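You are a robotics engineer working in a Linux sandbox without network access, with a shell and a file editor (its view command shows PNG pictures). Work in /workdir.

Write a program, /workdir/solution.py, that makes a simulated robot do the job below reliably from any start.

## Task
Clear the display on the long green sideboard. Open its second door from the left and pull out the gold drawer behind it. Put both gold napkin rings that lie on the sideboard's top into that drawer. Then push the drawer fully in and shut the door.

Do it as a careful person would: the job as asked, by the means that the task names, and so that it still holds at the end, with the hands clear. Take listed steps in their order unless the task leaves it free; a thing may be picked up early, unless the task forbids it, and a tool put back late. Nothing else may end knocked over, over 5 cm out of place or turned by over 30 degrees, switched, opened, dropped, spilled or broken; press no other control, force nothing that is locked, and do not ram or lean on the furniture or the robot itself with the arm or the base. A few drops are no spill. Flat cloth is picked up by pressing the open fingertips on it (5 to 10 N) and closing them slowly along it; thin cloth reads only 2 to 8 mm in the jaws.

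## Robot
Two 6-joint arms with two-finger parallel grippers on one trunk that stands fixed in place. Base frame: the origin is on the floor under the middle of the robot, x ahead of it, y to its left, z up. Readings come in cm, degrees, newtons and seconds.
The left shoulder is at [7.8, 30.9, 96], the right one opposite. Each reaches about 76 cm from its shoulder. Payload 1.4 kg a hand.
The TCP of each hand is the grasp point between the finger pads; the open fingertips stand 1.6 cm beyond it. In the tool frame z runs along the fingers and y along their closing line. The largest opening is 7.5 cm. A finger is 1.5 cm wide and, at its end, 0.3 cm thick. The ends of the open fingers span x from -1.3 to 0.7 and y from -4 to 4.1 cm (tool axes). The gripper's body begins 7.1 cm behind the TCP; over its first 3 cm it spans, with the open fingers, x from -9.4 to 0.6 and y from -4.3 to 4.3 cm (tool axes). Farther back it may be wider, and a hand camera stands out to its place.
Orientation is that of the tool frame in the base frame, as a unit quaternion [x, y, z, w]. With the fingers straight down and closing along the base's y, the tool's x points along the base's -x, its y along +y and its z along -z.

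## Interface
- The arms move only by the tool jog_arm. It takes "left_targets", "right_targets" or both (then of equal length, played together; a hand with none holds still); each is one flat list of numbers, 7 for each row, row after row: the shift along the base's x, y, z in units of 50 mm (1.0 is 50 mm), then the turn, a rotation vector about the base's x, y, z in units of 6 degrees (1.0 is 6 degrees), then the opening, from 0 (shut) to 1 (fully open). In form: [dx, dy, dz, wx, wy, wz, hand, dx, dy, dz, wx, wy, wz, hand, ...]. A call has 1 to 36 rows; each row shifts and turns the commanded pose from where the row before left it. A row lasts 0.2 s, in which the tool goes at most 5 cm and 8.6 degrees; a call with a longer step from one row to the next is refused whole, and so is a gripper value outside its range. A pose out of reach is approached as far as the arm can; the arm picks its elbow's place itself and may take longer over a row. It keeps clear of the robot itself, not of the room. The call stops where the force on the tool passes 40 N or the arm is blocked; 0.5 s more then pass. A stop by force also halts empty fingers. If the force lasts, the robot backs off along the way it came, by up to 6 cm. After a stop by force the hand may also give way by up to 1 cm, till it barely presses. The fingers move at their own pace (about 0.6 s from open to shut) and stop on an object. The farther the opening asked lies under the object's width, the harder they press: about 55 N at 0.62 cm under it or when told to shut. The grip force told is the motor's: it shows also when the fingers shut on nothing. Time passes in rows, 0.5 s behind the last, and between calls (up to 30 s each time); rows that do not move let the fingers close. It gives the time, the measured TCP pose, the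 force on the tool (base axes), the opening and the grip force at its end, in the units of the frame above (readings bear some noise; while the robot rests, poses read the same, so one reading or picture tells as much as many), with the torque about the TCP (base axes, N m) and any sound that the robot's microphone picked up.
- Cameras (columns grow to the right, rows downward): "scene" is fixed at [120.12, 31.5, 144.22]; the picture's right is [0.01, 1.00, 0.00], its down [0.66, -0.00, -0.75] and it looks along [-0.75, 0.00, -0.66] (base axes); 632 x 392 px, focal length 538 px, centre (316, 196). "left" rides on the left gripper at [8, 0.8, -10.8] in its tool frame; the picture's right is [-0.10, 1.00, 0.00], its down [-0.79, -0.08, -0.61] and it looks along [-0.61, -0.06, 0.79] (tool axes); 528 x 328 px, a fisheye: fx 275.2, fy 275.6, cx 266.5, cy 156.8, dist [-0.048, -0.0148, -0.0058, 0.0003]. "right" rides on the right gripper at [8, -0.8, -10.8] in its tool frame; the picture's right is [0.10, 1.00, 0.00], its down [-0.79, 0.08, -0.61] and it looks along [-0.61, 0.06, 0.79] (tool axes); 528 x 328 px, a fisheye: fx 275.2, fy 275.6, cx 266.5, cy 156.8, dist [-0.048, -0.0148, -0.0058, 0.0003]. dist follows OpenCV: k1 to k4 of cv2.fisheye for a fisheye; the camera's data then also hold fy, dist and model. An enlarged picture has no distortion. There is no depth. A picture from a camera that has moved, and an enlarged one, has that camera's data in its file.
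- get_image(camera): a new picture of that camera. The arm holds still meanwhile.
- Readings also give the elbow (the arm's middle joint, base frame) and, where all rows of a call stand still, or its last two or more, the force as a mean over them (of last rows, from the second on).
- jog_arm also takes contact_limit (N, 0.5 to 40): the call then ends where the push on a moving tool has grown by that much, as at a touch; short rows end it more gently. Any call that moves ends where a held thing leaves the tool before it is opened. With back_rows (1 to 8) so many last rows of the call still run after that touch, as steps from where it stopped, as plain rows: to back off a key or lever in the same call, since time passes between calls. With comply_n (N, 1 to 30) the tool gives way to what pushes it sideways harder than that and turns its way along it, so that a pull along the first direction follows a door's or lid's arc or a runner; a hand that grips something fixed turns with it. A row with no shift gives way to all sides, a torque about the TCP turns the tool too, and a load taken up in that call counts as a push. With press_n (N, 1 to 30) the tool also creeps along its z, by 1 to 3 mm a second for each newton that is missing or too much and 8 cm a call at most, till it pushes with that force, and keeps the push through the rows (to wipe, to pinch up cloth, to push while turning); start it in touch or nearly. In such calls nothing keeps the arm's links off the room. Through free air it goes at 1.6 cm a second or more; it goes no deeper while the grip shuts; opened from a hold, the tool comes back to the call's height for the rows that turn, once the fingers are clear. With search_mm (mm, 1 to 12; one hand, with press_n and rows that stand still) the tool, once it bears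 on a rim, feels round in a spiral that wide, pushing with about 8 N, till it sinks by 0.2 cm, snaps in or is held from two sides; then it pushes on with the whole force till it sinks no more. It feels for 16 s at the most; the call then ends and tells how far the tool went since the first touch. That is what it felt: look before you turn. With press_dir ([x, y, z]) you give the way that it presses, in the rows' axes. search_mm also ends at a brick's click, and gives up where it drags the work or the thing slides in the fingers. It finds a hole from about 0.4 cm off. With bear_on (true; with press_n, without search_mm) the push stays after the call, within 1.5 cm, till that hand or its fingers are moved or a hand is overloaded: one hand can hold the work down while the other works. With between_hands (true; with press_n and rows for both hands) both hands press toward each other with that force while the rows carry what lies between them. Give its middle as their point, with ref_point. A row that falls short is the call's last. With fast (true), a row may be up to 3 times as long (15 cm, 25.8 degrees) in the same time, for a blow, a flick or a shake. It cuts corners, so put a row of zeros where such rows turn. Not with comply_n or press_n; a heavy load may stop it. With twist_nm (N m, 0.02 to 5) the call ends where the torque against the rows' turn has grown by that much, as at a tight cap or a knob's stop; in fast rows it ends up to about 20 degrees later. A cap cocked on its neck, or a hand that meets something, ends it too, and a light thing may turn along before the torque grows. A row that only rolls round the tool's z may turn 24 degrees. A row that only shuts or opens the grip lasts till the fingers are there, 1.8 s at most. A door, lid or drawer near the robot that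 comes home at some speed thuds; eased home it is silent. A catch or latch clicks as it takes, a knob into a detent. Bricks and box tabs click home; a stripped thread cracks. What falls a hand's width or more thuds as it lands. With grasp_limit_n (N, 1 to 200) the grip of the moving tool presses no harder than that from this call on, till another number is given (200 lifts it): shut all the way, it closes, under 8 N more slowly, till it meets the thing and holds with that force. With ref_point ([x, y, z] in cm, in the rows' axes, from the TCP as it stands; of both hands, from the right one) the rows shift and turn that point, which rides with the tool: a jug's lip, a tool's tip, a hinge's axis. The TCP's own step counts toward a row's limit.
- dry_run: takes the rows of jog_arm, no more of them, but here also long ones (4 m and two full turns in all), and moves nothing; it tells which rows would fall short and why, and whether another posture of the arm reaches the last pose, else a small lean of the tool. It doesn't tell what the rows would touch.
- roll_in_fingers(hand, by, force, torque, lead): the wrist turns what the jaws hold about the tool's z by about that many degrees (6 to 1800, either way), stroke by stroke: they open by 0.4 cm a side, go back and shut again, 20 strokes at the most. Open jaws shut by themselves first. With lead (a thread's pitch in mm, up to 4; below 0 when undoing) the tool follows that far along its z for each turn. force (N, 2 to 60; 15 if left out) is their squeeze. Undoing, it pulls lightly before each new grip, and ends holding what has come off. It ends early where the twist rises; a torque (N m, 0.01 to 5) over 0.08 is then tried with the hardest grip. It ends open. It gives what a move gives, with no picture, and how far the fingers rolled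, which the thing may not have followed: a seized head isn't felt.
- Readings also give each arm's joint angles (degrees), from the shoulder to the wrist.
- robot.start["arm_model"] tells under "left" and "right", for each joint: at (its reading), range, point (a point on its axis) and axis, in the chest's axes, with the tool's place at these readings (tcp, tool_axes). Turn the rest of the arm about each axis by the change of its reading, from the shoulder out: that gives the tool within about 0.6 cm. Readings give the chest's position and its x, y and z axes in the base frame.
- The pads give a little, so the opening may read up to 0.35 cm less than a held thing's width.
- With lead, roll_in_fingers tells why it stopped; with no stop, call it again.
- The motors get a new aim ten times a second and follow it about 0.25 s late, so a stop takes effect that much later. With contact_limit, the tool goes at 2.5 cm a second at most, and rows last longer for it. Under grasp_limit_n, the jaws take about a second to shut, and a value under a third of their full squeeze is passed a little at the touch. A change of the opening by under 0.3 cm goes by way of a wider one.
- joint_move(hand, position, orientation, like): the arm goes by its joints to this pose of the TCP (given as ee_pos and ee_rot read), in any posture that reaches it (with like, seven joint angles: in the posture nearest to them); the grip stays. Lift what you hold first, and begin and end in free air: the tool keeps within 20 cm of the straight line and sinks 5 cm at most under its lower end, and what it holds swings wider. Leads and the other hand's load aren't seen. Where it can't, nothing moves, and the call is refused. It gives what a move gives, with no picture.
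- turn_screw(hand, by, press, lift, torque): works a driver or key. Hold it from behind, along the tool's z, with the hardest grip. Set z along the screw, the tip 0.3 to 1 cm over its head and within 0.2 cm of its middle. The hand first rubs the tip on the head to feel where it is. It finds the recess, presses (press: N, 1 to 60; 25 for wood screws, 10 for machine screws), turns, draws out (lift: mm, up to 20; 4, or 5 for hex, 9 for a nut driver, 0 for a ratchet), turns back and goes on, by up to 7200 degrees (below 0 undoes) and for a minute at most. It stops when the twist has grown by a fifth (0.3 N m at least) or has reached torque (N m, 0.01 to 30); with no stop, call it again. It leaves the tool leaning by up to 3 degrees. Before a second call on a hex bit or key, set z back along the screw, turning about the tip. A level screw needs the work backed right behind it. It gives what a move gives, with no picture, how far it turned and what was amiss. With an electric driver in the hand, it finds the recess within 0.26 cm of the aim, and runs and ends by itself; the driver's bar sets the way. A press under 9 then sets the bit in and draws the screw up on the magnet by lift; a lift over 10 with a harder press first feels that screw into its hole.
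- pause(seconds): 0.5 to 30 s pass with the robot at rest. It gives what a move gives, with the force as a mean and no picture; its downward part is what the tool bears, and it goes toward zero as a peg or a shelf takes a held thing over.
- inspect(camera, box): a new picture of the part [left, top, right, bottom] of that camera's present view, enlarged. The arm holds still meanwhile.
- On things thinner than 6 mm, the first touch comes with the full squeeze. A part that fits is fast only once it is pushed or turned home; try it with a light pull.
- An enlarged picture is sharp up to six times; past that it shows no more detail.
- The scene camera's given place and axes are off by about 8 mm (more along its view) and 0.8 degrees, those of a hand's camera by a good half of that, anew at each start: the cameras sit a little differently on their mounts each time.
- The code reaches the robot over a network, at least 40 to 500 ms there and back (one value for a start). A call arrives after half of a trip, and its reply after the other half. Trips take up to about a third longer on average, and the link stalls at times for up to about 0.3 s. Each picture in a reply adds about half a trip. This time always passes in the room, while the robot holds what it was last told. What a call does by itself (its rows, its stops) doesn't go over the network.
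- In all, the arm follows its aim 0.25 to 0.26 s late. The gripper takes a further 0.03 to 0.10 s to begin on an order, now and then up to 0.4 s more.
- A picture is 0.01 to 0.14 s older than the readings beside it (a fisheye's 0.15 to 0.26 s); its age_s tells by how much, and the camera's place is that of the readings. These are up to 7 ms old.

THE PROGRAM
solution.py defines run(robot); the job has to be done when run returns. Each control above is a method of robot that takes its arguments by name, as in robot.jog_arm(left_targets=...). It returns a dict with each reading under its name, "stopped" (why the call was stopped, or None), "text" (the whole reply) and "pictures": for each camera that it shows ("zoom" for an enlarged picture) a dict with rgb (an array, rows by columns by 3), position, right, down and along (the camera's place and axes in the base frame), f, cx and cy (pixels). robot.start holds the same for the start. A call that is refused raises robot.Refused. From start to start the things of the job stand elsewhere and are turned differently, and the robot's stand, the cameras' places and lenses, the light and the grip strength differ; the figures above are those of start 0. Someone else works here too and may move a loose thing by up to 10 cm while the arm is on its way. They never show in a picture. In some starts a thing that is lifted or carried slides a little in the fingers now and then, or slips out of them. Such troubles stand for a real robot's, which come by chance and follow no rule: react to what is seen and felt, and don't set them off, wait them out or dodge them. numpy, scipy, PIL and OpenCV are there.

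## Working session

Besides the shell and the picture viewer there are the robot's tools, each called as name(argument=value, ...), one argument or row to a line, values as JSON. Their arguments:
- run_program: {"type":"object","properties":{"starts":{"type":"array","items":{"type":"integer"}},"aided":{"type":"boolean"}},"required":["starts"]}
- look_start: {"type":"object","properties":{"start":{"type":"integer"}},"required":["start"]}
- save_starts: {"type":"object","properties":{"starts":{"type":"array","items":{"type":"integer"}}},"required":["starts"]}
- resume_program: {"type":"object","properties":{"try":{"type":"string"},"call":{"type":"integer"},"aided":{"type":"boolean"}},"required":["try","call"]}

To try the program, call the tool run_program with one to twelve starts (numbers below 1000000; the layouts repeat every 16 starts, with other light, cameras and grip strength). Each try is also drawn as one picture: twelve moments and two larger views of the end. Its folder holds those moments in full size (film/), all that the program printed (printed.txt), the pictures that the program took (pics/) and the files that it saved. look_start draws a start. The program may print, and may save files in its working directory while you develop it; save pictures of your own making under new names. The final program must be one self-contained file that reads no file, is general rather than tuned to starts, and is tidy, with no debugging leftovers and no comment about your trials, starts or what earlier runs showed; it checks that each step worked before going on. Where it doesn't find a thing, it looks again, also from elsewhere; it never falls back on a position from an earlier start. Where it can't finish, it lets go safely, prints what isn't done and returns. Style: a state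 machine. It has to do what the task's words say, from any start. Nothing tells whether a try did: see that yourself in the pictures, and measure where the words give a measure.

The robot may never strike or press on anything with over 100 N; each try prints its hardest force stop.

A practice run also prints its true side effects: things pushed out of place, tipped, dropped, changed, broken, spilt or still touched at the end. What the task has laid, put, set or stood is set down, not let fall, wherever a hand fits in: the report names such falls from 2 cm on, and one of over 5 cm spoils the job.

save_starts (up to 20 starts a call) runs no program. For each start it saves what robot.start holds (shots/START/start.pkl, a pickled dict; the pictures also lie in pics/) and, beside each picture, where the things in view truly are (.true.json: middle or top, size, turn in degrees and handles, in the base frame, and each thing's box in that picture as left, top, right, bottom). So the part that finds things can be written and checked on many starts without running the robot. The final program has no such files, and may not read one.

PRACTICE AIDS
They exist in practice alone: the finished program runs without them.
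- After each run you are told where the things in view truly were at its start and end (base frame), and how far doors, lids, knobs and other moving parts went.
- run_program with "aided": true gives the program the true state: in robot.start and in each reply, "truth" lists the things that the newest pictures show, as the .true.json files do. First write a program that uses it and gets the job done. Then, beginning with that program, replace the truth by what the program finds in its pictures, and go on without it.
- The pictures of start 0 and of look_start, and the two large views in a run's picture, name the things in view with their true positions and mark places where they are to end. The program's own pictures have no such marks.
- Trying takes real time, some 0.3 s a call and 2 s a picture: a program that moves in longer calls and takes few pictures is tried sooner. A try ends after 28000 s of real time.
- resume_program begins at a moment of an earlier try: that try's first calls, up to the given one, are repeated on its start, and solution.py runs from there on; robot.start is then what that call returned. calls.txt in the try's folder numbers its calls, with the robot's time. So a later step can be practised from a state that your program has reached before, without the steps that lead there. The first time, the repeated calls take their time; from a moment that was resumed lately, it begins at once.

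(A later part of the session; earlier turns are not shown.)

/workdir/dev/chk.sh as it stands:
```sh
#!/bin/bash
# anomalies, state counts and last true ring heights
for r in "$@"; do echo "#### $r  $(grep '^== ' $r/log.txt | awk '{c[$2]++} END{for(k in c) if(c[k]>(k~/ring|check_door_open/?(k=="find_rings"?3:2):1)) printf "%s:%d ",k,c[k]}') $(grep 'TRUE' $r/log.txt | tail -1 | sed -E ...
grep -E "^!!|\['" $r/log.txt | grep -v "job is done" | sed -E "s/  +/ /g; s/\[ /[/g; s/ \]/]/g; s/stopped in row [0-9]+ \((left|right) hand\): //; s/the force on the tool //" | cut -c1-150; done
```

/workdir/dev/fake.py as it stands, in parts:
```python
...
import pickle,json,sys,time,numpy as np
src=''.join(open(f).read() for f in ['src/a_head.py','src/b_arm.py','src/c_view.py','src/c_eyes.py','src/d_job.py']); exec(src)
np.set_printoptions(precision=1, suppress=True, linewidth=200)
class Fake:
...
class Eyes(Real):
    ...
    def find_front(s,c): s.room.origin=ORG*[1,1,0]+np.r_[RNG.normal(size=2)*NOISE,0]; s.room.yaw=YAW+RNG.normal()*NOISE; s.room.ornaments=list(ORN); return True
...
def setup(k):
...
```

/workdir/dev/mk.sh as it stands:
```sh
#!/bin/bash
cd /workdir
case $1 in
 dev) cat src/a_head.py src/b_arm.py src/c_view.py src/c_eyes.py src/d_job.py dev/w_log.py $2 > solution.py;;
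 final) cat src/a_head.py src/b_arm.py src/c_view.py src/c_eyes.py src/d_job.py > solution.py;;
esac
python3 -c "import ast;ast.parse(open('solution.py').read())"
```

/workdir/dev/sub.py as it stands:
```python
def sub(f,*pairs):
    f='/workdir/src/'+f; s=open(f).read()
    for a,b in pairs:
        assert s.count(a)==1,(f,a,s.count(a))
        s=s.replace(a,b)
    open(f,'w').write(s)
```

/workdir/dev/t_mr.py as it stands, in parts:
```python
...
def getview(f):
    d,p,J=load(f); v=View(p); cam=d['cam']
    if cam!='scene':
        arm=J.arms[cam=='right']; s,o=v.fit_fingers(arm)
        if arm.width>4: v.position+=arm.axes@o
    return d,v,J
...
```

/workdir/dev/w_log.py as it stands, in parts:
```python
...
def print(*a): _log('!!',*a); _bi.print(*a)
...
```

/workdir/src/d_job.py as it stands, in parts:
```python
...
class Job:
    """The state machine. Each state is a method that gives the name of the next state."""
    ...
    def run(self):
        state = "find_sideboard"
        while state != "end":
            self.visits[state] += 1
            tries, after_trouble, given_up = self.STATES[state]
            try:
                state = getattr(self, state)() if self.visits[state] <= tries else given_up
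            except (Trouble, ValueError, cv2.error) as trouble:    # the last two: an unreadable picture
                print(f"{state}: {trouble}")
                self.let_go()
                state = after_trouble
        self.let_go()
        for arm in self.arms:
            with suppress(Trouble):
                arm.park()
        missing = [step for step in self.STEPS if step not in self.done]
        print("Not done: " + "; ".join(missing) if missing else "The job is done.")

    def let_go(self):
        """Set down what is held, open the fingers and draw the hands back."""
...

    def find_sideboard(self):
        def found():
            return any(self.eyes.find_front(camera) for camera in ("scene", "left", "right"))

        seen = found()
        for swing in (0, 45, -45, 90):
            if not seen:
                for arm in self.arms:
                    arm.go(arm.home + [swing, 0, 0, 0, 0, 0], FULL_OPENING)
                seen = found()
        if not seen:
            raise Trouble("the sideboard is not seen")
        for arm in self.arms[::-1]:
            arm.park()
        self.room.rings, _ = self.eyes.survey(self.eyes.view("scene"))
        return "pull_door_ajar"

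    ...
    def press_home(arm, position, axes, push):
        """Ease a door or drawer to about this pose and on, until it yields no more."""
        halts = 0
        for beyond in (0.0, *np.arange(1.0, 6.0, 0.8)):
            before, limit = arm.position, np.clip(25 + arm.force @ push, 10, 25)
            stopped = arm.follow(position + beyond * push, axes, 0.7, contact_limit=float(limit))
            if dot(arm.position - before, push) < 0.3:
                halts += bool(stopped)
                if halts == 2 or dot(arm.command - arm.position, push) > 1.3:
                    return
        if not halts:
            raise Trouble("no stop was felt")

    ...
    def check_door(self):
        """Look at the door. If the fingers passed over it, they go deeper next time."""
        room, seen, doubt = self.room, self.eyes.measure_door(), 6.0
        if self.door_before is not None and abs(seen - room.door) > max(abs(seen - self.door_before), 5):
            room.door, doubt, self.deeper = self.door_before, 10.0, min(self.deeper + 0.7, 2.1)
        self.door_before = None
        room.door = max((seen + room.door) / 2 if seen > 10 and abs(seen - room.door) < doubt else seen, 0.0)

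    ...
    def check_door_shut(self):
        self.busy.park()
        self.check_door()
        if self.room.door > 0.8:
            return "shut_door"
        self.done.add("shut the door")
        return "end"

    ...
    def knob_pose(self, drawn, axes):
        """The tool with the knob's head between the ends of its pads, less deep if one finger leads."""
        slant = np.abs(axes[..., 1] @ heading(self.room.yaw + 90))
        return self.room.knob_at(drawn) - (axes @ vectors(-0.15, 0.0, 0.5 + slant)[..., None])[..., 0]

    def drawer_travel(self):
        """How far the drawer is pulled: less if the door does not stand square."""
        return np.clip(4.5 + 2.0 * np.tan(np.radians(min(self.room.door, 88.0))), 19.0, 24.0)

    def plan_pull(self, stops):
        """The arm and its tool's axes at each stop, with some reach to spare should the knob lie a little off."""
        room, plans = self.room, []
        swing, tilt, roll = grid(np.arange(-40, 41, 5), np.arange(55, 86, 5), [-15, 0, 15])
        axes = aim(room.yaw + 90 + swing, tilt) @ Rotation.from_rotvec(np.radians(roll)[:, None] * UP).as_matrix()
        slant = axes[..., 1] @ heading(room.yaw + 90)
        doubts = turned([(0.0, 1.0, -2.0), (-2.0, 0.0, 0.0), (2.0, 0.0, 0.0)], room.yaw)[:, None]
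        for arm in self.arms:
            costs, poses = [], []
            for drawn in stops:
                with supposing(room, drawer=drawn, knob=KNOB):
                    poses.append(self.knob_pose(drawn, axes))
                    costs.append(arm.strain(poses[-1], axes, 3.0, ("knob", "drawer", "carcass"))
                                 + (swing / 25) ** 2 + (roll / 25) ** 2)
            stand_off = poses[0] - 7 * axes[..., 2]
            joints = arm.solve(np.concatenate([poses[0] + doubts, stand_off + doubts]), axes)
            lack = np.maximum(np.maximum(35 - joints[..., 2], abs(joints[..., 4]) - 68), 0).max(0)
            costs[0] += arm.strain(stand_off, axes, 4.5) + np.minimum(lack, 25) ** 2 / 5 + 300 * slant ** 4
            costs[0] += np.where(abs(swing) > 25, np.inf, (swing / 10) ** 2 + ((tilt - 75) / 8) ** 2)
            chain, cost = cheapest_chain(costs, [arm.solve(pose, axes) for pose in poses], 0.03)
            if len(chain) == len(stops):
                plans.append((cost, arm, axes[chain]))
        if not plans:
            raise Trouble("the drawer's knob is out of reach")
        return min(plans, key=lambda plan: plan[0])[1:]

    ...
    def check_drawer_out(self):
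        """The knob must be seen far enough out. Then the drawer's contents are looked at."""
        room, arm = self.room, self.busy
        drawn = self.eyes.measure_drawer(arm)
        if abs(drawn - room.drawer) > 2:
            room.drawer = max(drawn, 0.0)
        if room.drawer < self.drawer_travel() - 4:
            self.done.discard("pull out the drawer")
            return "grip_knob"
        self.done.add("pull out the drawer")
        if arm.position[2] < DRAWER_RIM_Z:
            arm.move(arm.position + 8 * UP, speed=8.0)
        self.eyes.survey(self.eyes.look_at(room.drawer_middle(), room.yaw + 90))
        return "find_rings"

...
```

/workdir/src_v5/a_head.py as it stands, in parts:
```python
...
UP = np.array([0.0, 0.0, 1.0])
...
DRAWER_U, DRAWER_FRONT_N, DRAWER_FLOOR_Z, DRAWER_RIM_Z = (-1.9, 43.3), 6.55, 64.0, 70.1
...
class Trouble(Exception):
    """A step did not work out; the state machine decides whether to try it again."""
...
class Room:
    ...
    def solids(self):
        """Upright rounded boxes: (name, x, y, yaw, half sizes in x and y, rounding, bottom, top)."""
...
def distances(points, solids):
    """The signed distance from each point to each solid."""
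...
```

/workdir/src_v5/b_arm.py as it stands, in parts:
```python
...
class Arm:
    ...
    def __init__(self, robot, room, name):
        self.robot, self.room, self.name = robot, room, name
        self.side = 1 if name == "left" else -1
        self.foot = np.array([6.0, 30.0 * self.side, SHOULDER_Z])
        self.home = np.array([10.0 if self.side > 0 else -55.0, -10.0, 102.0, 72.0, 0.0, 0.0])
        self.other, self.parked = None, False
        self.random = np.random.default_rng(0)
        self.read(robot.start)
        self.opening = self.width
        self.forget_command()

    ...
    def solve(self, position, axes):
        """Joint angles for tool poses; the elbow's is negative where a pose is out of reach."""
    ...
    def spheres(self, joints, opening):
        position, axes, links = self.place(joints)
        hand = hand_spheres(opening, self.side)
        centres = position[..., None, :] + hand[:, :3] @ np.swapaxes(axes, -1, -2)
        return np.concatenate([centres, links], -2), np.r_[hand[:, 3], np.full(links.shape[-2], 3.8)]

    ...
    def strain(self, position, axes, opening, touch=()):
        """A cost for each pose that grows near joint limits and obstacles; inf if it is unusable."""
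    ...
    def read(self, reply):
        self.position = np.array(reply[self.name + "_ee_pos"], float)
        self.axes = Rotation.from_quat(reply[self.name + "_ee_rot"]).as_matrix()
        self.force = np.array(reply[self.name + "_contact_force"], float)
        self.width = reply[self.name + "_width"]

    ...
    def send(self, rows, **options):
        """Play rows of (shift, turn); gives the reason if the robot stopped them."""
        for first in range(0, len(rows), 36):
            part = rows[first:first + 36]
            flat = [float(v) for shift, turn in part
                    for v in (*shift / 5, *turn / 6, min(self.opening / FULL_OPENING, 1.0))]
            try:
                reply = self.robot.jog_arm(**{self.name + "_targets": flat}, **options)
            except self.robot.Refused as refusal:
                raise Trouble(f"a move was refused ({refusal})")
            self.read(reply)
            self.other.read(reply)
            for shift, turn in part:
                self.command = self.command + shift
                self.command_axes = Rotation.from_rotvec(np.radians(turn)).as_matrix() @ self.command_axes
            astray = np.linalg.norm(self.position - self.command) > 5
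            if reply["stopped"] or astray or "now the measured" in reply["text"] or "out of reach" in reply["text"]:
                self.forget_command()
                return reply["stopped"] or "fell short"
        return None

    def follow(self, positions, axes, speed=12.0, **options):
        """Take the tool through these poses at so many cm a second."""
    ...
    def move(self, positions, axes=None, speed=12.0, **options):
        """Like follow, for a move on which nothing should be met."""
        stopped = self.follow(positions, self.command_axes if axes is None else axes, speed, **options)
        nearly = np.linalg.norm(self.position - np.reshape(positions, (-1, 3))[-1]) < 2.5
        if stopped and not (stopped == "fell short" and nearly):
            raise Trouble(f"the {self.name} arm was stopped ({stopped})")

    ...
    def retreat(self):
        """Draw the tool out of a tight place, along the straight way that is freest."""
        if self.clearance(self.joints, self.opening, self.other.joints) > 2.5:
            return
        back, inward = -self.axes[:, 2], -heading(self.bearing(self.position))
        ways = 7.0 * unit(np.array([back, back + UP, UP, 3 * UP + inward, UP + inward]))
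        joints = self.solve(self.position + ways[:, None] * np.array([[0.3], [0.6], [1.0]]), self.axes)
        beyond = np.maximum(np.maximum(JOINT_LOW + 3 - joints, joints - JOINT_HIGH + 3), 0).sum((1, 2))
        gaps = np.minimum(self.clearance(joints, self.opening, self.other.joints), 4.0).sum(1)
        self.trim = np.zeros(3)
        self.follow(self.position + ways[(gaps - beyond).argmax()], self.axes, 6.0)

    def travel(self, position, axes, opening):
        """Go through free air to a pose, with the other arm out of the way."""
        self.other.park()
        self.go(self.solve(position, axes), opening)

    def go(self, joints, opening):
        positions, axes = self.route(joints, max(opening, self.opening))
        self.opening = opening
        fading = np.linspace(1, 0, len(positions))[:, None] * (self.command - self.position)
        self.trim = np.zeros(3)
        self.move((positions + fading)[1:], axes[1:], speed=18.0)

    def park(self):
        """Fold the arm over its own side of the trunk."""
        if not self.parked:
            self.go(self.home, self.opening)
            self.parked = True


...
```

```bash
cd /workdir && awk '/== pull_drawer/{f=1} f' runs/041_start499703/log.txt | cut -c1-420 | head -30; echo; grep -B6 -A4 -E "passed" runs/041_start558799/log.txt | cut -c1-260
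```

```text
== pull_drawer #56
  #57 109s l n=6 [20.   0.4 67.7] lag [0.5 0.8 0.7] F [3. 5. 0.] w 1.72 t85 e66 
  #58 111s l n=6 [19.9 -4.2 67.6] lag [0.4 0.8 0.6] F [ 2.  4. -1.] w 1.72 t85 e70 
  #59 113s l n=6 [19.7 -8.6 67.6] lag [0.3 0.8 0.6] F [ 4.  4. -1.] w 1.68 t85 e76 
  #60 115s l n=6 [ 19.6 -12.6  67.7] lag [0.3 0.9 0.6] F [ 5.  4. -1.] w 1.68 t85 e81 
  #61 116s l n=6 [ 19.5 -16.7  67.7] lag [0.2 0.8 0.6] F [4. 4. 0.] w 1.64 t86 e84 
  #62 118s l n=6 [ 19.3 -20.   67.7] lag [0.2 1.6 0.6] F [6. 3. 0.] w 1.68 t86 e86 
  #63 120s l n=3 [ 19.1 -21.3  67.1] lag [-0.   0.3  0. ] F [ 1. -0. -1.] w 4.49 t85 e87 
  #64 121s l n=5 [ 17.  -25.7  66.2] lag [-0.1  0.2 -0.5] F [ 1. -1. -2.] w 4.49 t84 e89 
   end pull_drawer cpu 0.0 door 90.3 drawer 23.8 true [91.8, 22.62]
== check_drawer_out #64
 -- measure_knob #66 [ 19.45 -19.17  67.64] 
  #67 124s l n=5 [ 16.8 -26.3  68.9] lag [0. 0. 0.] F [ 2.  1. -4.] w 4.49 t85 e94 ["left hand out of reach, approached as far as the arm can: row 3 (row 3: the arm would meet the robot's body; short by 1.4 cm and 0.0 degrees)"]
   end check_drawer_out cpu 0.3 door 90.3 drawer 23.8 true [91.8, 22.62]
!! check_drawer_out: the left arm was stopped (fell short)
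  #68 125s l n=6 [ 16.8 -26.3  68.9] lag [0. 0. 0.] F [ 2.  1. -3.] w 4.49 t85 e94 ["left hand out of reach, approached as far as the arm can: row 1 (row 1: the arm would meet the robot's body; short by 1.2 cm and 0.0 degrees)"]
== check_drawer_out #68
 -- measure_knob #70 [ 19.75 -19.37  67.62] 
  #71 128s l n=6 [ 16.8 -26.3  68.9] lag [0. 0. 0.] F [ 2.  1. -4.] w 4.49 t85 e94 ["left hand out of reach, approached as far as the arm can: row 1 (row 1: the arm would meet the robot's body; short by 1.3 cm and 0.0 degrees)"]
   end check_drawer_out cpu 0.2 door 90.3 drawer 23.8 true [91.8, 22.62]
!! check_drawer_out: the left arm was stopped (fell short)
  #72 128s l n=6 [ 16.8 -26.3  68.9] lag [0. 0. 0.] F [ 2.  1. -4.] w 4.49 t85 e94 ["left hand out of reach, approached as far as the arm can: row 1 (row 1: the arm would meet the robot's body; short by 1.1 cm and 0.0 degrees)"]
== check_drawer_out #72
 -- measure_knob #74 [ 19.74 -19.38  67.61] 
  #75 131s l n=6 [ 16.8 -26.3  68.9] lag [0. 0. 0.] F [ 2.  2. -4.] w 4.49 t85 e94 ["left hand out of reach, approached as far as the arm can: row 1 (row 1: the arm would meet the robot's body; short by 1.3 cm and 0.0 degrees)"]
   end check_drawer_out cpu 0.2 door 90.3 drawer 23.8 true [91.8, 22.62]
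!! check_drawer_out: the left arm was stopped (fell short)
  #76 132s l n=6 [ 16.8 -26.3  68.9] lag [0. 0. 0.] F [ 1.  1. -4.] w 4.49 t85 e94 ["left hand out of reach, approached as far as the arm can: row 1 (row 1: the arm would meet the robot's body; short by 1.2 cm and 0.0 degrees)"]
== check_drawer_out #76
 -- measure_knob #78 [ 19.81 -19.27  67.64] 

  #132 316s r n=17 [ 26.9 -34.5  72.4] lag [-0.1 -0.2 -0.1] F [ 2.  1. -3.] w 0.0 t5 e110 
  #133 321s r n=19 [ 20.5 -23.5  72.9] lag [-0.1 -0.3  0.2] F [-0. -2.  0.] w 0.0 t15 e98 
  #134 327s r n=27 [  9.5 -14.6  72.8] lag [0.3 0.2 0.4] F [ 2. -4.  2.] w 0.0 t26 e85 
  #135 331s r n=14 [ 6.2 -4.4 72.4] lag [ 0.  -0.   0.4] F [ 1. -4.  3.] w 0.0 t53 e83 ['heard: click']
  #136 337s r n=25 [ 5.6 -1.  72. ] lag [-0.2 -0.1  0.2] F [ 1. -5.  2.] w 0.0 t60 e76 
  #137 340s r n=8 [ 5.5  0.2 72.4] lag [-0.3  0.2  0.6] F [ 1. -5.  3.] w 0.0 t61 e73 
  #138 342s r n=6 [ 5.2  0.2 71.9] lag [0. 0. 0.] F [-1. -0. -0.] w 0.0 t59 e71 ['stopped in row 6 (right hand): the force on the tool passed its limit at 40 N (the readings are from after the stop); the commanded pose is now the measured one']
  #139 346s r n=14 [ 5.4  0.4 71.2] lag [-0.4 -1.5 -1. ] F [ -0. -16.   7.] w 0.0 t56 e67 
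  #140 349s r n=9 [ 5.8 -1.9 77.6] lag [ 0.5  0.2 -0.6] F [-1.  5. -4.] w 0.0 t60 e82 
   end shut_door cpu 4.4 door 0.0 drawer 0.0 true [-0.0, -0.0]
== check_door_shut #140
```

```bash
cd /workdir && for r in runs/0[2-4]*; do [ -f $r/log.txt ] && awk -v r=${r#runs/} '/^== /{s=$2} /robot.s body|would meet/{print "BODY",r,s} /passed its limit/{print "F40",r,s} /heard: click/{print "click",s} /heard: thud/{print "thud",s}' $r/log.txt; done | sort | uniq -c; for r in runs/0[2-4]*; do [ -f $r/log.txt ] && grep -c "^== shut_door" $r/log.txt; done | awk '{s+=($1>0)} END{print s" runs with shut_door"}'; grep -n -A12 "arm.grip(4.5)" src_v4/d_job.py | head -30; grep -h "out of reach" runs/0[2-4]*/log.txt | sed -E 's/.*\(row [0-9]+: //; s/;.*//' | sort | uniq -c
```

```text
      1 BODY 027_start68 check_door_shut
      2 BODY 027_start70 pull_drawer
      1 BODY 036_start751021 check_drawer_out
     21 BODY 041_start499703 check_drawer_out
      2 F40 022_start34 pull_drawer
      1 F40 022_start42 pull_drawer
      1 F40 025_start10 draw_ring_near
      2 F40 027_start66 shut_door
      2 F40 033_start296010 pull_drawer
      2 F40 034_start9 pick_ring
      2 F40 035_start9 pick_ring
      1 F40 041_start558799 shut_door
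     41 click shut_door
     18 thud forced
     21 thud push_drawer
      1 thud stow_ring
45 runs with shut_door
323:        arm.grip(4.5)
324-        arm.move(arm.position - 3.5 * arm.axes[:, 2], speed=5.0)
325-        drawn = room.knob[1] - self.eyes.measure_knob(arm)[1]
326-        if abs(drawn - room.drawer) > 2:
327-            room.drawer = max(drawn, 0.0)
328-        arm.move(arm.position + 8 * UP, speed=8.0)
329-        return "pull_drawer"
330-
331-    def push_drawer(self):
332-        room, plans = self.room, []
333-        room.rings, room.stowed, room.coasters = [], [], []
334-        stops = np.linspace(room.drawer + 3, 0.0, 8)
335-        aside, swing, tilt = grid([-10, -6, 6, 10], np.arange(-45, 46, 15), np.arange(45, 86, 10))
      2 !! pick_ring: a ring is out of reach
      5 !! pull_drawer: the drawer's knob is out of reach
      2 joint 2 at its end (1 is at the shoulder)
      1 the arm can't take that pose from this posture
     25 the arm would meet the robot's body
```

```bash
cd /workdir && cat > dev/t_body.py <<'EOF'
exec(open('dev/t_mr.py').read().split("if __name__=='__main__':\n  T=[]")[0])
for f in A:
    d,v,J=getview(f); arm=J.arms[d['cam']=='right']; room=J.room
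    print(f,arm.position,arm.joints, d['state'][arm.name+'_elbow'])
    for up in (0,1.3,4,8):
        c,r=arm.spheres(arm.solve(arm.position+up*UP,arm.axes),4.5); S=room.solids()[:3]
        g=distances(c,S)-r[:,None]; k=np.argsort(g.min(1))[:3]
        print('  up',up,[(int(i-len(r)),c[i].round(1),round(float(g[i].min()),1)) for i in k])
EOF
python3 dev/t_body.py runs/041_start499703/v070*.pkl; python3 - <<'EOF'
import cv2,glob
f=sorted(glob.glob('/workdir/runs/041_start499703/film/*.png')); print(len(f))
cv2.imwrite('/workdir/v/a.png',cv2.imread(f[-1]))
EOF
```

```text
runs/041_start499703/v070_check_drawer_out.pkl [39.63 -0.13 68.91] [-62.38  75.14  93.68 -67.3   77.25 -24.23] [18.81, 5.59, 102.79]
  up 0 [(-3, array([20.5,  2.4, 84.2]), -1.3), (-2, array([21. ,  1.3, 78. ]), -0.8), (-4, array([19.9,  3.5, 90.4]), 1.0)]
  up 1.3 [(-3, array([20.4,  2.4, 85.5]), -1.4), (-2, array([21. ,  1.3, 79.3]), -0.8), (-4, array([19.8,  3.6, 91.7]), 2.1)]
  up 4 [(-2, array([21. ,  1.3, 82. ]), -0.8), (-3, array([20.3,  2.7, 88.1]), -0.7), (-12, array([24.2, -4.6, 78.9]), 2.7)]
  up 8 [(-2, array([21. ,  1.3, 86. ]), -0.8), (-3, array([20.1,  3.1, 92. ]), 2.6), (-12, array([24.2, -4.6, 82.9]), 2.7)]
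12
```

View /workdir/v/a.png

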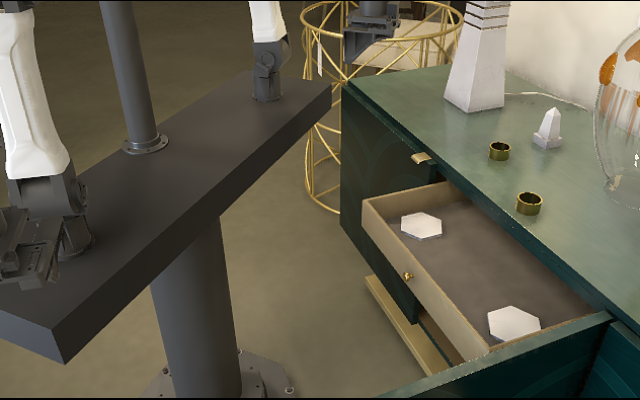

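```bash
cd /workdir && cat > dev/t_back.py <<'EOF'
import sys; sys.argv=sys.argv[:1]
exec(open('dev/fake.py').read().split("if __name__=='__main__'")[0])
for k in range(16):
    st=setup(k); J=Job(Fake(st)); J.eyes.find_front('scene'); room=J.room; room.door=82. if k==0 else 89.
    for x in J.arms[::-1]: x.park()
    stops=np.linspace(0,J.drawer_travel(),7); arm,X=J.plan_pull(stops); room.drawer=stops[-1]; p=J.knob_pose(stops[-1],X[-1])
    def body(p):
        c,r=arm.spheres(arm.solve(p,X[-1]),4.5); return (distances(c,room.solids()[:3])-r[:,None]).min()
    sw=lambda x:(np.degrees(np.arctan2(x[1,2],x[0,2]))-room.yaw-90+180)%360-180
    print(k,arm.name,'swing %.0f -> %.0f'%(sw(X[0]),sw(X[-1])),'tilt %.0f -> %.0f'%tuple(np.degrees(np.arccos(-X[[0,-1],2,2]))),'body gap %.1f back %.1f up %.1f'%(body(p),body(p-4.5*X[-1][:,2]),body(p-4.5*X[-1][:,2]+4*UP)),'bend %.0f'%arm.solve(p-4.5*X[-1][:,2],X[-1])[4])
EOF
python3 dev/t_back.py > /tmp/before.txt
cat > /tmp/e.py <<'EOF'
exec(open('dev/sub.py').read())
sub('b_arm.py',
('''        self.other, self.parked = None, False
''','''        self.other, self.parked = None, False
        self.clicked = False                         # whether a catch was heard since the last travel
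'''),
('''            self.other.read(reply)
''','''            self.other.read(reply)
            self.clicked |= "click" in reply["text"]
'''),
('''        self.go(self.solve(position, axes), opening)
''','''        self.go(self.solve(position, axes), opening)
        self.clicked = False
'''),
('''[back, back + UP, UP, 3 * UP + inward, UP + inward]''','''[back, back + UP, UP, 3 * UP + inward, UP + inward, 2 * UP - inward]'''))
sub('d_job.py',
('''        state = "find_sideboard"
''','''        state, troubled = "find_sideboard", None
'''),
('''                self.let_go()
                state = after_trouble
        self.let_go()
        for arm in self.arms:
            with suppress(Trouble):
                arm.park()
''','''                self.let_go()
                if state == troubled:       # the same step once more: begin it afresh
                    self.rest()
                state, troubled = after_trouble, state
        self.let_go()
        self.rest()
'''),
('''    def find_sideboard(self):
''','''    def rest(self):
        for arm in sorted(self.arms, key=lambda arm: arm is not self.busy):
            with suppress(Trouble):
                arm.park()

    def find_sideboard(self):
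'''),
('''        self.busy.park()
        self.check_door()
''','''        self.rest()
        self.check_door()
'''),
('''        """Ease a door or drawer to about this pose and on, until it yields no more."""
        halts = 0
        for beyond in (0.0, *np.arange(1.0, 6.0, 0.8)):
''','''        """Ease a door or drawer to about this pose and on, until its catch takes or it yields no more."""
        halts = 0
        for beyond in (0.0, *np.arange(1.0, 6.0, 0.8)):
            if arm.clicked:
                return
'''),
('''            stand_off = poses[0] - 7 * axes[..., 2]
''','''            costs[-1] += np.minimum(arm.strain(poses[-1] - 4.5 * axes[..., 2], axes, 4.5), 20.0)
            stand_off = poses[0] - 7 * axes[..., 2]
'''),
('''        arm.move(arm.position - 3.5 * arm.axes[:, 2], speed=5.0)
        return "check_drawer_out"
''','''        arm.follow(arm.position - 3.5 * arm.axes[:, 2], arm.command_axes, 5.0)
        return "check_drawer_out"
'''),
('''        if arm.position[2] < DRAWER_RIM_Z:
            arm.move(arm.position + 8 * UP, speed=8.0)
''','''        if arm.position[2] < DRAWER_RIM_Z:
            arm.follow(arm.position + 8 * UP, arm.command_axes, 8.0)
'''))
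EOF
python3 /tmp/e.py; python3 dev/t_back.py > /tmp/after.txt; paste -d'|' /tmp/before.txt /tmp/after.txt
```

```text
0 left swing -10 -> -25 tilt 85 -> 85 body gap 7.8 back 8.3 up 10.1 bend 70|0 left swing -10 -> -25 tilt 85 -> 85 body gap 7.8 back 8.3 up 10.1 bend 70
1 left swing -5 -> -15 tilt 80 -> 80 body gap 5.6 back 2.7 up 2.7 bend 72|1 left swing -5 -> -15 tilt 80 -> 80 body gap 5.6 back 2.7 up 2.7 bend 72
2 right swing 0 -> 0 tilt 80 -> 55 body gap 4.9 back 2.3 up 4.0 bend 9|2 right swing 0 -> 0 tilt 80 -> 55 body gap 4.9 back 2.3 up 4.0 bend 9
3 right swing 0 -> 0 tilt 80 -> 55 body gap 4.4 back 1.9 up 3.8 bend 21|3 right swing 0 -> 0 tilt 80 -> 55 body gap 4.4 back 1.9 up 3.8 bend 21
4 right swing 0 -> 0 tilt 80 -> 55 body gap 4.4 back 1.9 up 3.8 bend 21|4 right swing 0 -> 0 tilt 80 -> 55 body gap 4.4 back 1.9 up 3.8 bend 21
5 left swing -5 -> -15 tilt 80 -> 80 body gap 5.6 back 2.7 up 2.7 bend 72|5 left swing -5 -> -15 tilt 80 -> 80 body gap 5.6 back 2.7 up 2.7 bend 72
6 left swing -10 -> -30 tilt 85 -> 85 body gap 2.8 back 0.0 up -0.1 bend 73|6 left swing -5 -> -30 tilt 80 -> 70 body gap 5.7 back 3.5 up 3.9 bend 63
7 left swing -10 -> -30 tilt 85 -> 85 body gap 2.8 back 0.0 up -0.1 bend 73|7 left swing -5 -> -30 tilt 80 -> 70 body gap 5.7 back 3.5 up 3.9 bend 63
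8 left swing -5 -> -25 tilt 80 -> 80 body gap 4.4 back 1.3 up 1.4 bend 69|8 left swing -5 -> -25 tilt 80 -> 75 body gap 5.4 back 2.4 up 2.8 bend 66
9 left swing -15 -> -40 tilt 80 -> 80 body gap 9.9 back 10.8 up 11.3 bend 78|9 left swing -15 -> -40 tilt 80 -> 80 body gap 9.9 back 10.8 up 11.3 bend 78
10 right swing 15 -> 10 tilt 80 -> 55 body gap 7.7 back 4.8 up 6.4 bend -30|10 right swing 15 -> 10 tilt 80 -> 55 body gap 7.7 back 4.8 up 6.4 bend -30
11 left swing -5 -> -20 tilt 80 -> 80 body gap 2.1 back -0.7 up -0.7 bend 75|11 left swing 0 -> -25 tilt 80 -> 60 body gap 5.5 back 2.8 up 4.7 bend 52
12 left swing -5 -> -25 tilt 80 -> 80 body gap 4.4 back 1.3 up 1.4 bend 69|12 left swing -5 -> -25 tilt 80 -> 75 body gap 5.4 back 2.4 up 2.8 bend 66
13 left swing -10 -> -30 tilt 85 -> 85 body gap 2.8 back 0.0 up -0.1 bend 73|13 left swing -5 -> -30 tilt 80 -> 70 body gap 5.7 back 3.5 up 3.9 bend 63
14 left swing -5 -> -25 tilt 80 -> 80 body gap 4.4 back 1.3 up 1.4 bend 69|14 left swing -5 -> -25 tilt 80 -> 75 body gap 5.4 back 2.4 up 2.8 bend 66
15 right swing 0 -> 0 tilt 80 -> 55 body gap 4.9 back 2.3 up 4.0 bend 9|15 right swing 0 -> 0 tilt 80 -> 55 body gap 4.9 back 2.3 up 4.0 bend 9
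```

```bash
cd /workdir && cat > dev/x_rest.py <<'EOF'

# dev: in some layouts fail check_drawer_out twice, so that it restarts from the rest pose
_cdo=Job.check_drawer_out
def _fail(s):
    if s.visits['check_drawer_out']<=2 and HOOK(s): raise Trouble('FORCED')
    return _cdo(s)
def HOOK(s):
    rings=[t['centre'] for t in s.robot.start['truth'] if t['name']=='napkin ring']
    return any(abs(c[0]-x)<0.5 and abs(c[1]-y)<0.5 for c in rings for x,y in((71.3,26.0),(66.4,13.7),(35.1,61.0),(73.6,2.0)))
Job.check_drawer_out=_fail
EOF
dev/mk.sh dev dev/x_rest.py; python3 dev/fake.py 0 1 2 3 4 5 6 7 8 9 10 11 12 13 14 15 2>&1 | cut -c1-150 | tr '\n' ' '
```

```text
start 0 The job is done. start 1 The job is done. start 2 The job is done. start 3 The job is done. start 4 The job is done. start 5 The job is done. start 6 The job is done. start 7 The job is done. start 8 The job is done. start 9 The job is done. start 10 The job is done. start 11 The job is done. start 12 The job is done. start 13 The job is done. start 14 The job is done. start 15 The job is done. 
```

run_program(
  starts=[499703,480006,363963,696664,637581,558799,617881,578490],
  aided=true,
)

```text
start 499703: the program ran to its end; ended at 297 s after 144 calls; force stops 0; side effects: none; picture: runs/042_start499703/film.png
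truly, at the start (base frame, cm): second sideboard door middle [62.9, 17.2, 48.4], turned to 0.0 degrees (shut 0.0, open 100.0); napkin ring middle [61.4, 24.6, 77.2], turned -140.0 degrees; napkin ring middle [57.5, 40.5, 77.2], turned 6.0 degrees; small marble obelisk middle [66.6, 51.1, 80.5], turned -45.0 degrees; left marble lamp middle [46.6, 68.2, 114.3], turned -45.0 degrees
truly, at the end (base frame, cm): second sideboard door middle [62.9, 17.2, 48.4], turned to 0.0 degrees (shut 0.0, open 100.0); left marble lamp middle [46.6, 68.2, 114.3], turned -45.0 degrees; left lamp price tag middle [50.7, 64.1, 111.6], turned to -0.0 degrees (shut -2.0, open 150.0)
truly, parts that move: second sideboard door turns from 0 (shut) to 100 (open) degrees: 0 at the start, 0 to 91.6 on the way, 0 at the end; first sideboard door turns from 0 (shut) to 108 (open) degrees: 0 at the start, 0 to 0 on the way, 0 at the end; coaster drawer slides from 0 (shut) to 280 (open) mm: 0 at the start, 0 to 229.4 on the way, -0 at the end; left lamp price tag turns from -2 (shut) to 150 (open) degrees: -0 at the start, -0 to -0 on the way, -0 at the end; napkin drawer slides from 0 (shut) to 280 (open) mm: 0 at the start, 0 to 0 on the way, 0 at the end; third sideboard door turns from 0 (shut) to 100 (open) degrees: 0 at the start, 0 to 0 on the way, 0 at the end
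The job is done.

start 480006: the program ran to its end; ended at 336 s after 155 calls; force stops 0; side effects: none; picture: runs/042_start480006/film.png
truly, at the start (base frame, cm): second sideboard door middle [62.9, 17.2, 48.4], turned to 0.0 degrees (shut 0.0, open 100.0); napkin ring middle [55.9, 28.4, 77.2], turned -112.0 degrees; napkin ring middle [52.0, 46.7, 77.2], turned -55.0 degrees; small marble obelisk middle [53.5, 55.4, 80.5], turned -45.0 degrees; left marble lamp middle [46.7, 68.2, 114.3], turned -45.0 degrees
truly, at the end (base frame, cm): second sideboard door middle [62.9, 17.2, 48.4], turned to 0.0 degrees (shut 0.0, open 100.0); small marble obelisk middle [53.5, 55.4, 80.5], turned -45.0 degrees; left marble lamp middle [46.7, 68.2, 114.3], turned -45.0 degrees; left lamp price tag middle [50.7, 64.1, 111.6], turned to -0.0 degrees (shut -2.0, open 150.0)
truly, parts that move: second sideboard door turns from 0 (shut) to 100 (open) degrees: 0 at the start, 0 to 90.3 on the way, 0 at the end; first sideboard door turns from 0 (shut) to 108 (open) degrees: 0 at the start, 0 to 0 on the way, 0 at the end; coaster drawer slides from 0 (shut) to 280 (open) mm: 0 at the start, 0 to 234.4 on the way, -0 at the end; left lamp price tag turns from -2 (shut) to 150 (open) degrees: -0 at the start, -0 to -0 on the way, -0 at the end; napkin drawer slides from 0 (shut) to 280 (open) mm: 0 at the start, 0 to 0 on the way, 0 at the end; third sideboard door turns from 0 (shut) to 100 (open) degrees: 0 at the start, 0 to 0 on the way, 0 at the end
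pick_ring: the ring is not seen where it lay
stow_ring: the left arm was stopped (stopped in row 2 (left hand): the held thing left the tool; the commanded pose is now the measured one)
The job is done.

start 363963: the program ran to its end; ended at 283 s after 152 calls; force stops 0; side effects: none; picture: runs/042_start363963/film.png
truly, at the start (base frame, cm): second sideboard door middle [59.4, 27.8, 48.4], turned to 0.0 degrees (shut 0.0, open 100.0); napkin ring middle [72.3, 27.9, 77.2], turned 138.0 degrees; napkin ring middle [61.0, 41.9, 77.2], turned 31.0 degrees; small marble obelisk middle [62.1, 53.9, 80.5], turned -45.0 degrees
truly, at the end (base frame, cm): second sideboard door middle [59.4, 27.8, 48.4], turned to 0.0 degrees (shut 0.0, open 100.0)
truly, parts that move: second sideboard door turns from 0 (shut) to 100 (open) degrees: 0 at the start, 0 to 89.7 on the way, 0 at the end; first sideboard door turns from 0 (shut) to 108 (open) degrees: 0 at the start, 0 to 0 on the way, 0 at the end; coaster drawer slides from 0 (shut) to 280 (open) mm: 0 at the start, 0 to 236.6 on the way, -0 at the end; left lamp price tag turns from -2 (shut) to 150 (open) degrees: -0 at the start, -0 to -0 on the way, -0 at the end; napkin drawer slides from 0 (shut) to 280 (open) mm: 0 at the start, 0 to 0 on the way, 0 at the end
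pick_ring: the ring is not seen where it lay
The job is done.

start 696664: the program ran to its end; ended at 280 s after 147 calls; force stops 1, the hardest at 40 N; side effects: none; picture: runs/042_start696664/film.png
truly, at the start (base frame, cm): second sideboard door middle [62.9, 24.3, 48.4], turned to 0.0 degrees (shut 0.0, open 100.0); napkin ring middle [62.3, 43.5, 77.2], turned -145.0 degrees; napkin ring middle [53.3, 52.5, 77.2], turned 69.0 degrees; small marble obelisk middle [55.1, 60.9, 80.5], turned -45.0 degrees
truly, at the end (base frame, cm): second sideboard door middle [62.9, 24.3, 48.4], turned to 0.0 degrees (shut 0.0, open 100.0); small marble obelisk middle [55.1, 60.9, 80.5], turned -45.0 degrees
truly, parts that move: second sideboard door turns from 0 (shut) to 100 (open) degrees: 0 at the start, 0 to 88.7 on the way, 0 at the end; first sideboard door turns from 0 (shut) to 108 (open) degrees: 0 at the start, 0 to 0 on the way, 0 at the end; coaster drawer slides from 0 (shut) to 280 (open) mm: 0 at the start, 0 to 237.2 on the way, -0 at the end; napkin drawer slides from 0 (shut) to 280 (open) mm: 0 at the start, 0 to 0 on the way, 0 at the end; left lamp price tag turns from -2 (shut) to 150 (open) degrees: -0 at the start, -0 to -0 on the way, -0 at the end; third sideboard door turns from 0 (shut) to 100 (open) degrees: 0 at the start, 0 to 0 on the way, 0 at the end
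The job is done.

start 637581: the program ran to its end; ended at 312 s after 146 calls; force stops 0; side effects: none; picture: runs/042_start637581/film.png
truly, at the start (base frame, cm): second sideboard door middle [62.9, 17.2, 48.4], turned to 0.0 degrees (shut 0.0, open 100.0); napkin ring middle [71.3, 26.0, 77.2], turned 42.0 degrees; napkin ring middle [70.6, 16.8, 77.2], turned -65.0 degrees
truly, at the end (base frame, cm): second sideboard door middle [62.9, 17.2, 48.4], turned to 0.0 degrees (shut 0.0, open 100.0); left marble lamp middle [46.7, 68.2, 114.3], turned -45.0 degrees; left lamp price tag middle [50.7, 64.1, 111.6], turned to -0.0 degrees (shut -2.0, open 150.0)
truly, parts that move: second sideboard door turns from 0 (shut) to 100 (open) degrees: 0 at the start, 0 to 89.4 on the way, 0 at the end; left lamp price tag turns from -2 (shut) to 150 (open) degrees: -0 at the start, -0 to -0 on the way, -0 at the end; first sideboard door turns from 0 (shut) to 108 (open) degrees: 0 at the start, 0 to 0 on the way, 0 at the end; coaster drawer slides from 0 (shut) to 280 (open) mm: 0 at the start, 0 to 237.8 on the way, -0 at the end; napkin drawer slides from 0 (shut) to 280 (open) mm: 0 at the start, 0 to 0 on the way, 0 at the end
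check_drawer_out: FORCED
check_drawer_out: FORCED
The job is done.

start 558799: the program ran to its end; ended at 363 s after 144 calls; force stops 0; side effects: none; picture: runs/042_start558799/film.png
truly, at the start (base frame, cm): second sideboard door middle [55.8, 10.2, 48.4], turned to 0.0 degrees (shut 0.0, open 100.0); napkin ring middle [66.4, 13.7, 77.2], turned -26.0 degrees; napkin ring middle [56.3, 14.4, 77.2], turned 63.0 degrees; small marble obelisk middle [61.0, 33.8, 80.5], turned -45.0 degrees; left marble lamp middle [39.6, 61.1, 114.3], turned -45.0 degrees; tall glass vase middle [77.3, 27.7, 97.1], turned -45.0 degrees
truly, at the end (base frame, cm): second sideboard door middle [55.8, 10.2, 48.4], turned to 0.0 degrees (shut 0.0, open 100.0); left marble lamp middle [39.6, 61.1, 114.3], turned -45.0 degrees; left lamp price tag middle [43.6, 57.1, 111.6], turned to -0.0 degrees (shut -2.0, open 150.0); small marble obelisk middle [61.0, 33.8, 80.5], turned -45.0 degrees
truly, parts that move: second sideboard door turns from 0 (shut) to 100 (open) degrees: 0 at the start, 0 to 92.4 on the way, 0 at the end; left lamp price tag turns from -2 (shut) to 150 (open) degrees: -0 at the start, -0 to -0 on the way, -0 at the end; first sideboard door turns from 0 (shut) to 108 (open) degrees: 0 at the start, 0 to 0 on the way, 0 at the end; coaster drawer slides from 0 (shut) to 280 (open) mm: 0 at the start, 0 to 234.5 on the way, -0 at the end; napkin drawer slides from 0 (shut) to 280 (open) mm: 0 at the start, 0 to 0 on the way, 0 at the end
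check_drawer_out: FORCED
check_drawer_out: FORCED
The job is done.

start 617881: the program ran to its end; ended at 356 s after 145 calls; force stops 0; side effects: none; picture: runs/042_start617881/film.png
truly, at the start (base frame, cm): second sideboard door middle [52.3, 46.7, 48.4], turned to 0.0 degrees (shut 0.0, open 100.0); napkin ring middle [35.1, 61.0, 77.2], turned 141.0 degrees; napkin ring middle [26.6, 64.3, 77.2], turned 42.0 degrees; small marble obelisk middle [17.2, 67.0, 80.5], turned 0.0 degrees; left marble lamp middle [4.8, 71.2, 114.3], turned 0.0 degrees; tall glass vase middle [55.1, 74.3, 97.1], turned 0.0 degrees
truly, at the end (base frame, cm): second sideboard door middle [52.3, 46.6, 48.4], turned to 0.0 degrees (shut 0.0, open 100.0); small marble obelisk middle [17.2, 67.0, 80.5], turned 0.0 degrees; left marble lamp middle [4.8, 71.2, 114.3], turned 0.0 degrees; left lamp price tag middle [10.5, 71.2, 111.6], turned to -0.0 degrees (shut -2.0, open 150.0)
truly, parts that move: second sideboard door turns from 0 (shut) to 100 (open) degrees: 0 at the start, 0 to 86.7 on the way, 0 at the end; first sideboard door turns from 0 (shut) to 108 (open) degrees: 0 at the start, 0 to 0 on the way, 0 at the end; left lamp price tag turns from -2 (shut) to 150 (open) degrees: -0 at the start, -0 to -0 on the way, -0 at the end; coaster drawer slides from 0 (shut) to 280 (open) mm: 0 at the start, 0 to 238 on the way, 0.7 at the end; napkin drawer slides from 0 (shut) to 280 (open) mm: 0 at the start, 0 to 0 on the way, 0 at the end
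check_drawer_out: FORCED
check_drawer_out: FORCED
The job is done.

start 578490: the program ran to its end; ended at 304 s after 157 calls; force stops 0; side effects: none; picture: runs/042_start578490/film.png
truly, at the start (base frame, cm): second sideboard door middle [66.7, -2.3, 48.4], turned to 0.0 degrees (shut 0.0, open 100.0); napkin ring middle [73.6, 2.0, 77.2], turned 128.0 degrees; napkin ring middle [78.8, 27.2, 77.2], turned -45.0 degrees
truly, at the end (base frame, cm): second sideboard door middle [66.6, -2.3, 48.4], turned to 0.0 degrees (shut 0.0, open 100.0)
truly, parts that move: second sideboard door turns from 0 (shut) to 100 (open) degrees: 0 at the start, 0 to 87.9 on the way, 0 at the end; first sideboard door turns from 0 (shut) to 108 (open) degrees: 0 at the start, 0 to 0 on the way, 0 at the end; left lamp price tag turns from -2 (shut) to 150 (open) degrees: -0 at the start, -0 to -0 on the way, -0 at the end; napkin drawer slides from 0 (shut) to 280 (open) mm: 0 at the start, 0 to 0 on the way, 0 at the end; coaster drawer slides from 0 (shut) to 280 (open) mm: 0 at the start, 0 to 232.3 on the way, -0 at the end; third sideboard door turns from 0 (shut) to 100 (open) degrees: 0 at the start, 0 to 0 on the way, 0 at the end
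check_drawer_out: FORCED
check_drawer_out: FORCED
The job is done.
```

```bash
cd /workdir && dev/chk.sh runs/042_*; for r in runs/042_*; do echo $r; grep -A8 "^== check_drawer_out" $r/log.txt | grep -E "measure_knob|end check_drawer_out" | cut -c1-100; grep -E "end shut_door|door_angle" $r/log.txt | tail -2; done
```

```text
#### runs/042_start363963  pick_ring:3 pull_door_ajar:2 find_rings:4   [[24.6, -5.6, 65.2], [18.3, -6.9, 65.2]]
!! pick_ring: the ring is not seen where it lay
 #128 216s l n=6 [30.8 6.8 65.5] lag [1. -1.7 -0.4] F [-4. -7. 6.] w 0.0 t84 e59 ['heard: thud']
#### runs/042_start480006  pick_ring:4 pull_door_ajar:2 find_rings:5 stow_ring:3   [[ 16.2, -10.4, 65.2], [19.5, -5.7, 65.2]]
!! pick_ring: the ring is not seen where it lay
 #87 166s l n=18 [10.4 11. 82.7] lag [0. 0. 0.] F [-5. -5. -0.] w 0.0 t30 e56 ['the held thing left the tool; ']
!! stow_ring: the left arm was stopped (the held thing left the tool; the commanded pose is now the measured one)
 #133 262s l n=6 [30.8 5.4 65.8] lag [0. 0. 0.] F [2. 1. -1.] w 0.0 t85 e30 ['heard: thud', 'changed ']
 #134 266s l n=18 [30.9 5.5 65.4] lag [0. 0. 0.] F [3. 2. -3.] w 0.0 t84 e29 ['changed']
 #149 321s r n=14 [6.7 -4.2 72.3] lag [0.5 -0.1 0.1] F [1. -9. 4.] w 0.0 t60 e48 ['heard: click']
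#### runs/042_start499703  pick_ring:3 pull_door_ajar:2   [[18.9, -5.3, 65.2], [27.4, -6.7, 65.2]]
 #120 215s l n=8 [31.3 4. 65.9] lag [0. 0. 0.] F [4. 1. -2.] w 0.0 t85 e26 ['changed ']
 #122 222s l n=6 [31.4 4. 65.4] lag [0. 0. 0.] F [-1. -0. 1.] w 0.0 t84 e25 ['changed ']
 #123 228s l n=34 [31.2 4.1 63.6] lag [0. 0. 0.] F [1. 1. -1.] w 0.0 t83 e20 ['changed']
 #138 283s r n=24 [6.4 -4. 72.4] lag [0.3 -0. 0.5] F [1. -12. 6.] w 0.0 t60 e46 ['heard: click']
#### runs/042_start558799    [[24.8, -4.9, 65.2], [18.5, -6.8, 65.2]]
!! check_drawer_out: FORCED
!! check_drawer_out: FORCED
 #121 289s r n=6 [31.2 5.5 65.4] lag [0. 0. 0.] F [0. -1. 1.] w 0.0 t73 e33 ['changed']
 #122 291s r n=15 [31.2 5.5 65.4] lag [0. 0. 0.] F [1. 0. 0.] w 0.0 t73 e33 ['changed']
 #123 293s r n=21 [31.2 5.5 65.4] lag [0. 0. 0.] F [2. 4. -1.] w 0.0 t73 e33 ['changed']
 #138 345s r n=14 [6.3 -4.5 72.3] lag [0.1 -0.1 0.3] F [1. -6. 3.] w 0.0 t54 e83 ['heard: click']
#### runs/042_start578490  pick_ring:5 pull_door_ajar:2   [[18.1, -7. , 65.2], [25.7, -3.9, 65.2]]
!! check_drawer_out: FORCED
!! check_drawer_out: FORCED
 #95 166s l n=6 [18.6 -8.3 66.7] lag [0. 0. 0.] F [1. 3. -1.] w 4.56 t56 e73 ['changed ']
 #135 244s r n=6 [25.8 6.4 65.2] lag [0. 0. 0.] F [1. -1. -0.] w 0.0 t73 e32 ['heard: thud', 'changed']
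 #136 246s r n=21 [25.7 6.7 65.6] lag [0. 0. 0.] F [-0. 0. 0.] w 0.0 t73 e30 ['changed']
 #137 247s r n=24 [25.7 6.8 65.7] lag [0. 0. 0.] F [-1. 1. -1.] w 0.0 t74 e30 ['changed']
 #151 289s r n=24 [17. -2.9 72.] lag [-0.1 0.1 0.2] F [2. -4. 3.] w 0.0 t71 e70 ['heard: click']
#### runs/042_start617881  pick_ring:3 pull_door_ajar:2   [[18.5, -6.4, 65.2], [24.7, -8. , 65.2]]
!! check_drawer_out: FORCED
!! check_drawer_out: FORCED
 #139 342s l n=21 [5.8 -1.9 72.8] lag [-0.3 -0.3 -0.2] F [-1. -2. 0.] w 0.0 t5 e104 ['heard: click']
#### runs/042_start637581  pull_door_ajar:2   [[19.1, -5.2, 65.2], [25.4, -5.1, 65.2]]
!! check_drawer_out: FORCED
!! check_drawer_out: FORCED
 #123 241s l n=6 [30.5 6. 65.9] lag [0.7 -1.7 0.1] F [-7. -7. 6.] w 0.0 t85 e32 ['heard: thud']
 #140 297s r n=21 [6.2 -4.3 72.3] lag [0.3 -0.1 0.5] F [1. -8. 4.] w 0.0 t60 e47 ['heard: click']
#### runs/042_start696664  pick_ring:3   [[18.7, -6.3, 65.2], [24.7, -9.3, 65.2]]
 #109 176s l n=3 [24.7 -9.5 66.4] lag [0. 0. 0.] F [-0. 0. -1.] w 6.21 t37 e66 ['passed its limit at 40 N (the readings are from after the stop); the 
 #123 208s l n=6 [31.1 5. 65.5] lag [0. 0. 0.] F [2. 1. -2.] w 0.0 t85 e45 ['changed ']
 #141 266s r n=15 [10.5 -3.6 72.3] lag [-0.5 0.2 0.7] F [1. -10. 4.] w 0.0 t71 e16 ['heard: click']
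runs/042_start363963
 -- measure_knob #64 [ 20.77 -17.05  65.42] 
   end check_drawer_out cpu 1.6 door 88.3 drawer 24.6 true [89.7, 23.63]
   end shut_door cpu 2.9 door 0.0 drawer 0.0 true [0.0, -0.0]
 -- door_angle #151 0.01474309278880839 [0.0, -0.0]
runs/042_start480006
 -- measure_knob #65 [ 20.78 -18.67  67.03] 
   end check_drawer_out cpu 2.2 door 89.4 drawer 24.6 true [90.3, 23.44]
   end shut_door cpu 5.2 door 0.0 drawer 0.1 true [0.0, -0.0]
 -- door_angle #154 0.07526602549805843 [0.0, -0.0]
runs/042_start499703
 -- measure_knob #65 [ 19.83 -19.61  67.7 ] 
   end check_drawer_out cpu 1.6 door 90.3 drawer 24.2 true [91.6, 22.93]
   end shut_door cpu 7.5 door 0.0 drawer 0.1 true [0.0, -0.0]
 -- door_angle #143 0.05359936021329846 [0.0, -0.0]
runs/042_start558799
 -- measure_knob #64 raised 
 -- measure_knob #67 [ 20.01 -17.14  61.85] 
   end check_drawer_out cpu 0.6 door 90.0 drawer 24.2 true [92.4, 23.45]
   end shut_door cpu 4.9 door 0.0 drawer 0.0 true [0.0, -0.0]
 -- door_angle #143 -0.009736544339966433 [0.0, -0.0]
runs/042_start578490
 -- measure_knob #68 raised 
 -- measure_knob #71 [ 21.94 -17.09  66.27] 
   end check_drawer_out cpu 0.6 door 90.3 drawer 24.4 true [87.9, 23.23]
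   end shut_door cpu 3.3 door 0.0 drawer 0.0 true [0.0, -0.0]
 -- door_angle #156 0.12133199221779865 [0.0, -0.0]
runs/042_start617881
 -- measure_knob #65 raised 
 -- measure_knob #68 [ 21.32 -15.57  63.62] 
   end check_drawer_out cpu 0.8 door 88.2 drawer 24.2 true [86.7, 23.76]
   end shut_door cpu 4.3 door 0.0 drawer 0.0 true [0.0, 0.07]
 -- door_angle #144 -0.017172539382346527 [0.0, 0.07]
runs/042_start637581
 -- measure_knob #67 raised 
 -- measure_knob #70 [ 21.07 -16.91  62.52] 
   end check_drawer_out cpu 0.8 door 90.6 drawer 24.5 true [89.4, 23.75]
   end shut_door cpu 5.7 door 0.0 drawer 0.1 true [0.0, -0.0]
 -- door_angle #145 0.03577525936566128 [0.0, -0.0]
runs/042_start696664
 -- measure_knob #68 [ 20.9  -19.39  67.68] 
   end check_drawer_out cpu 1.5 door 91.9 drawer 24.6 true [88.7, 23.67]
   end shut_door cpu 4.2 door 4.7 drawer 0.3 true [0.0, -0.0]
 -- door_angle #146 0.04555766588801094 [0.0, -0.0]
```

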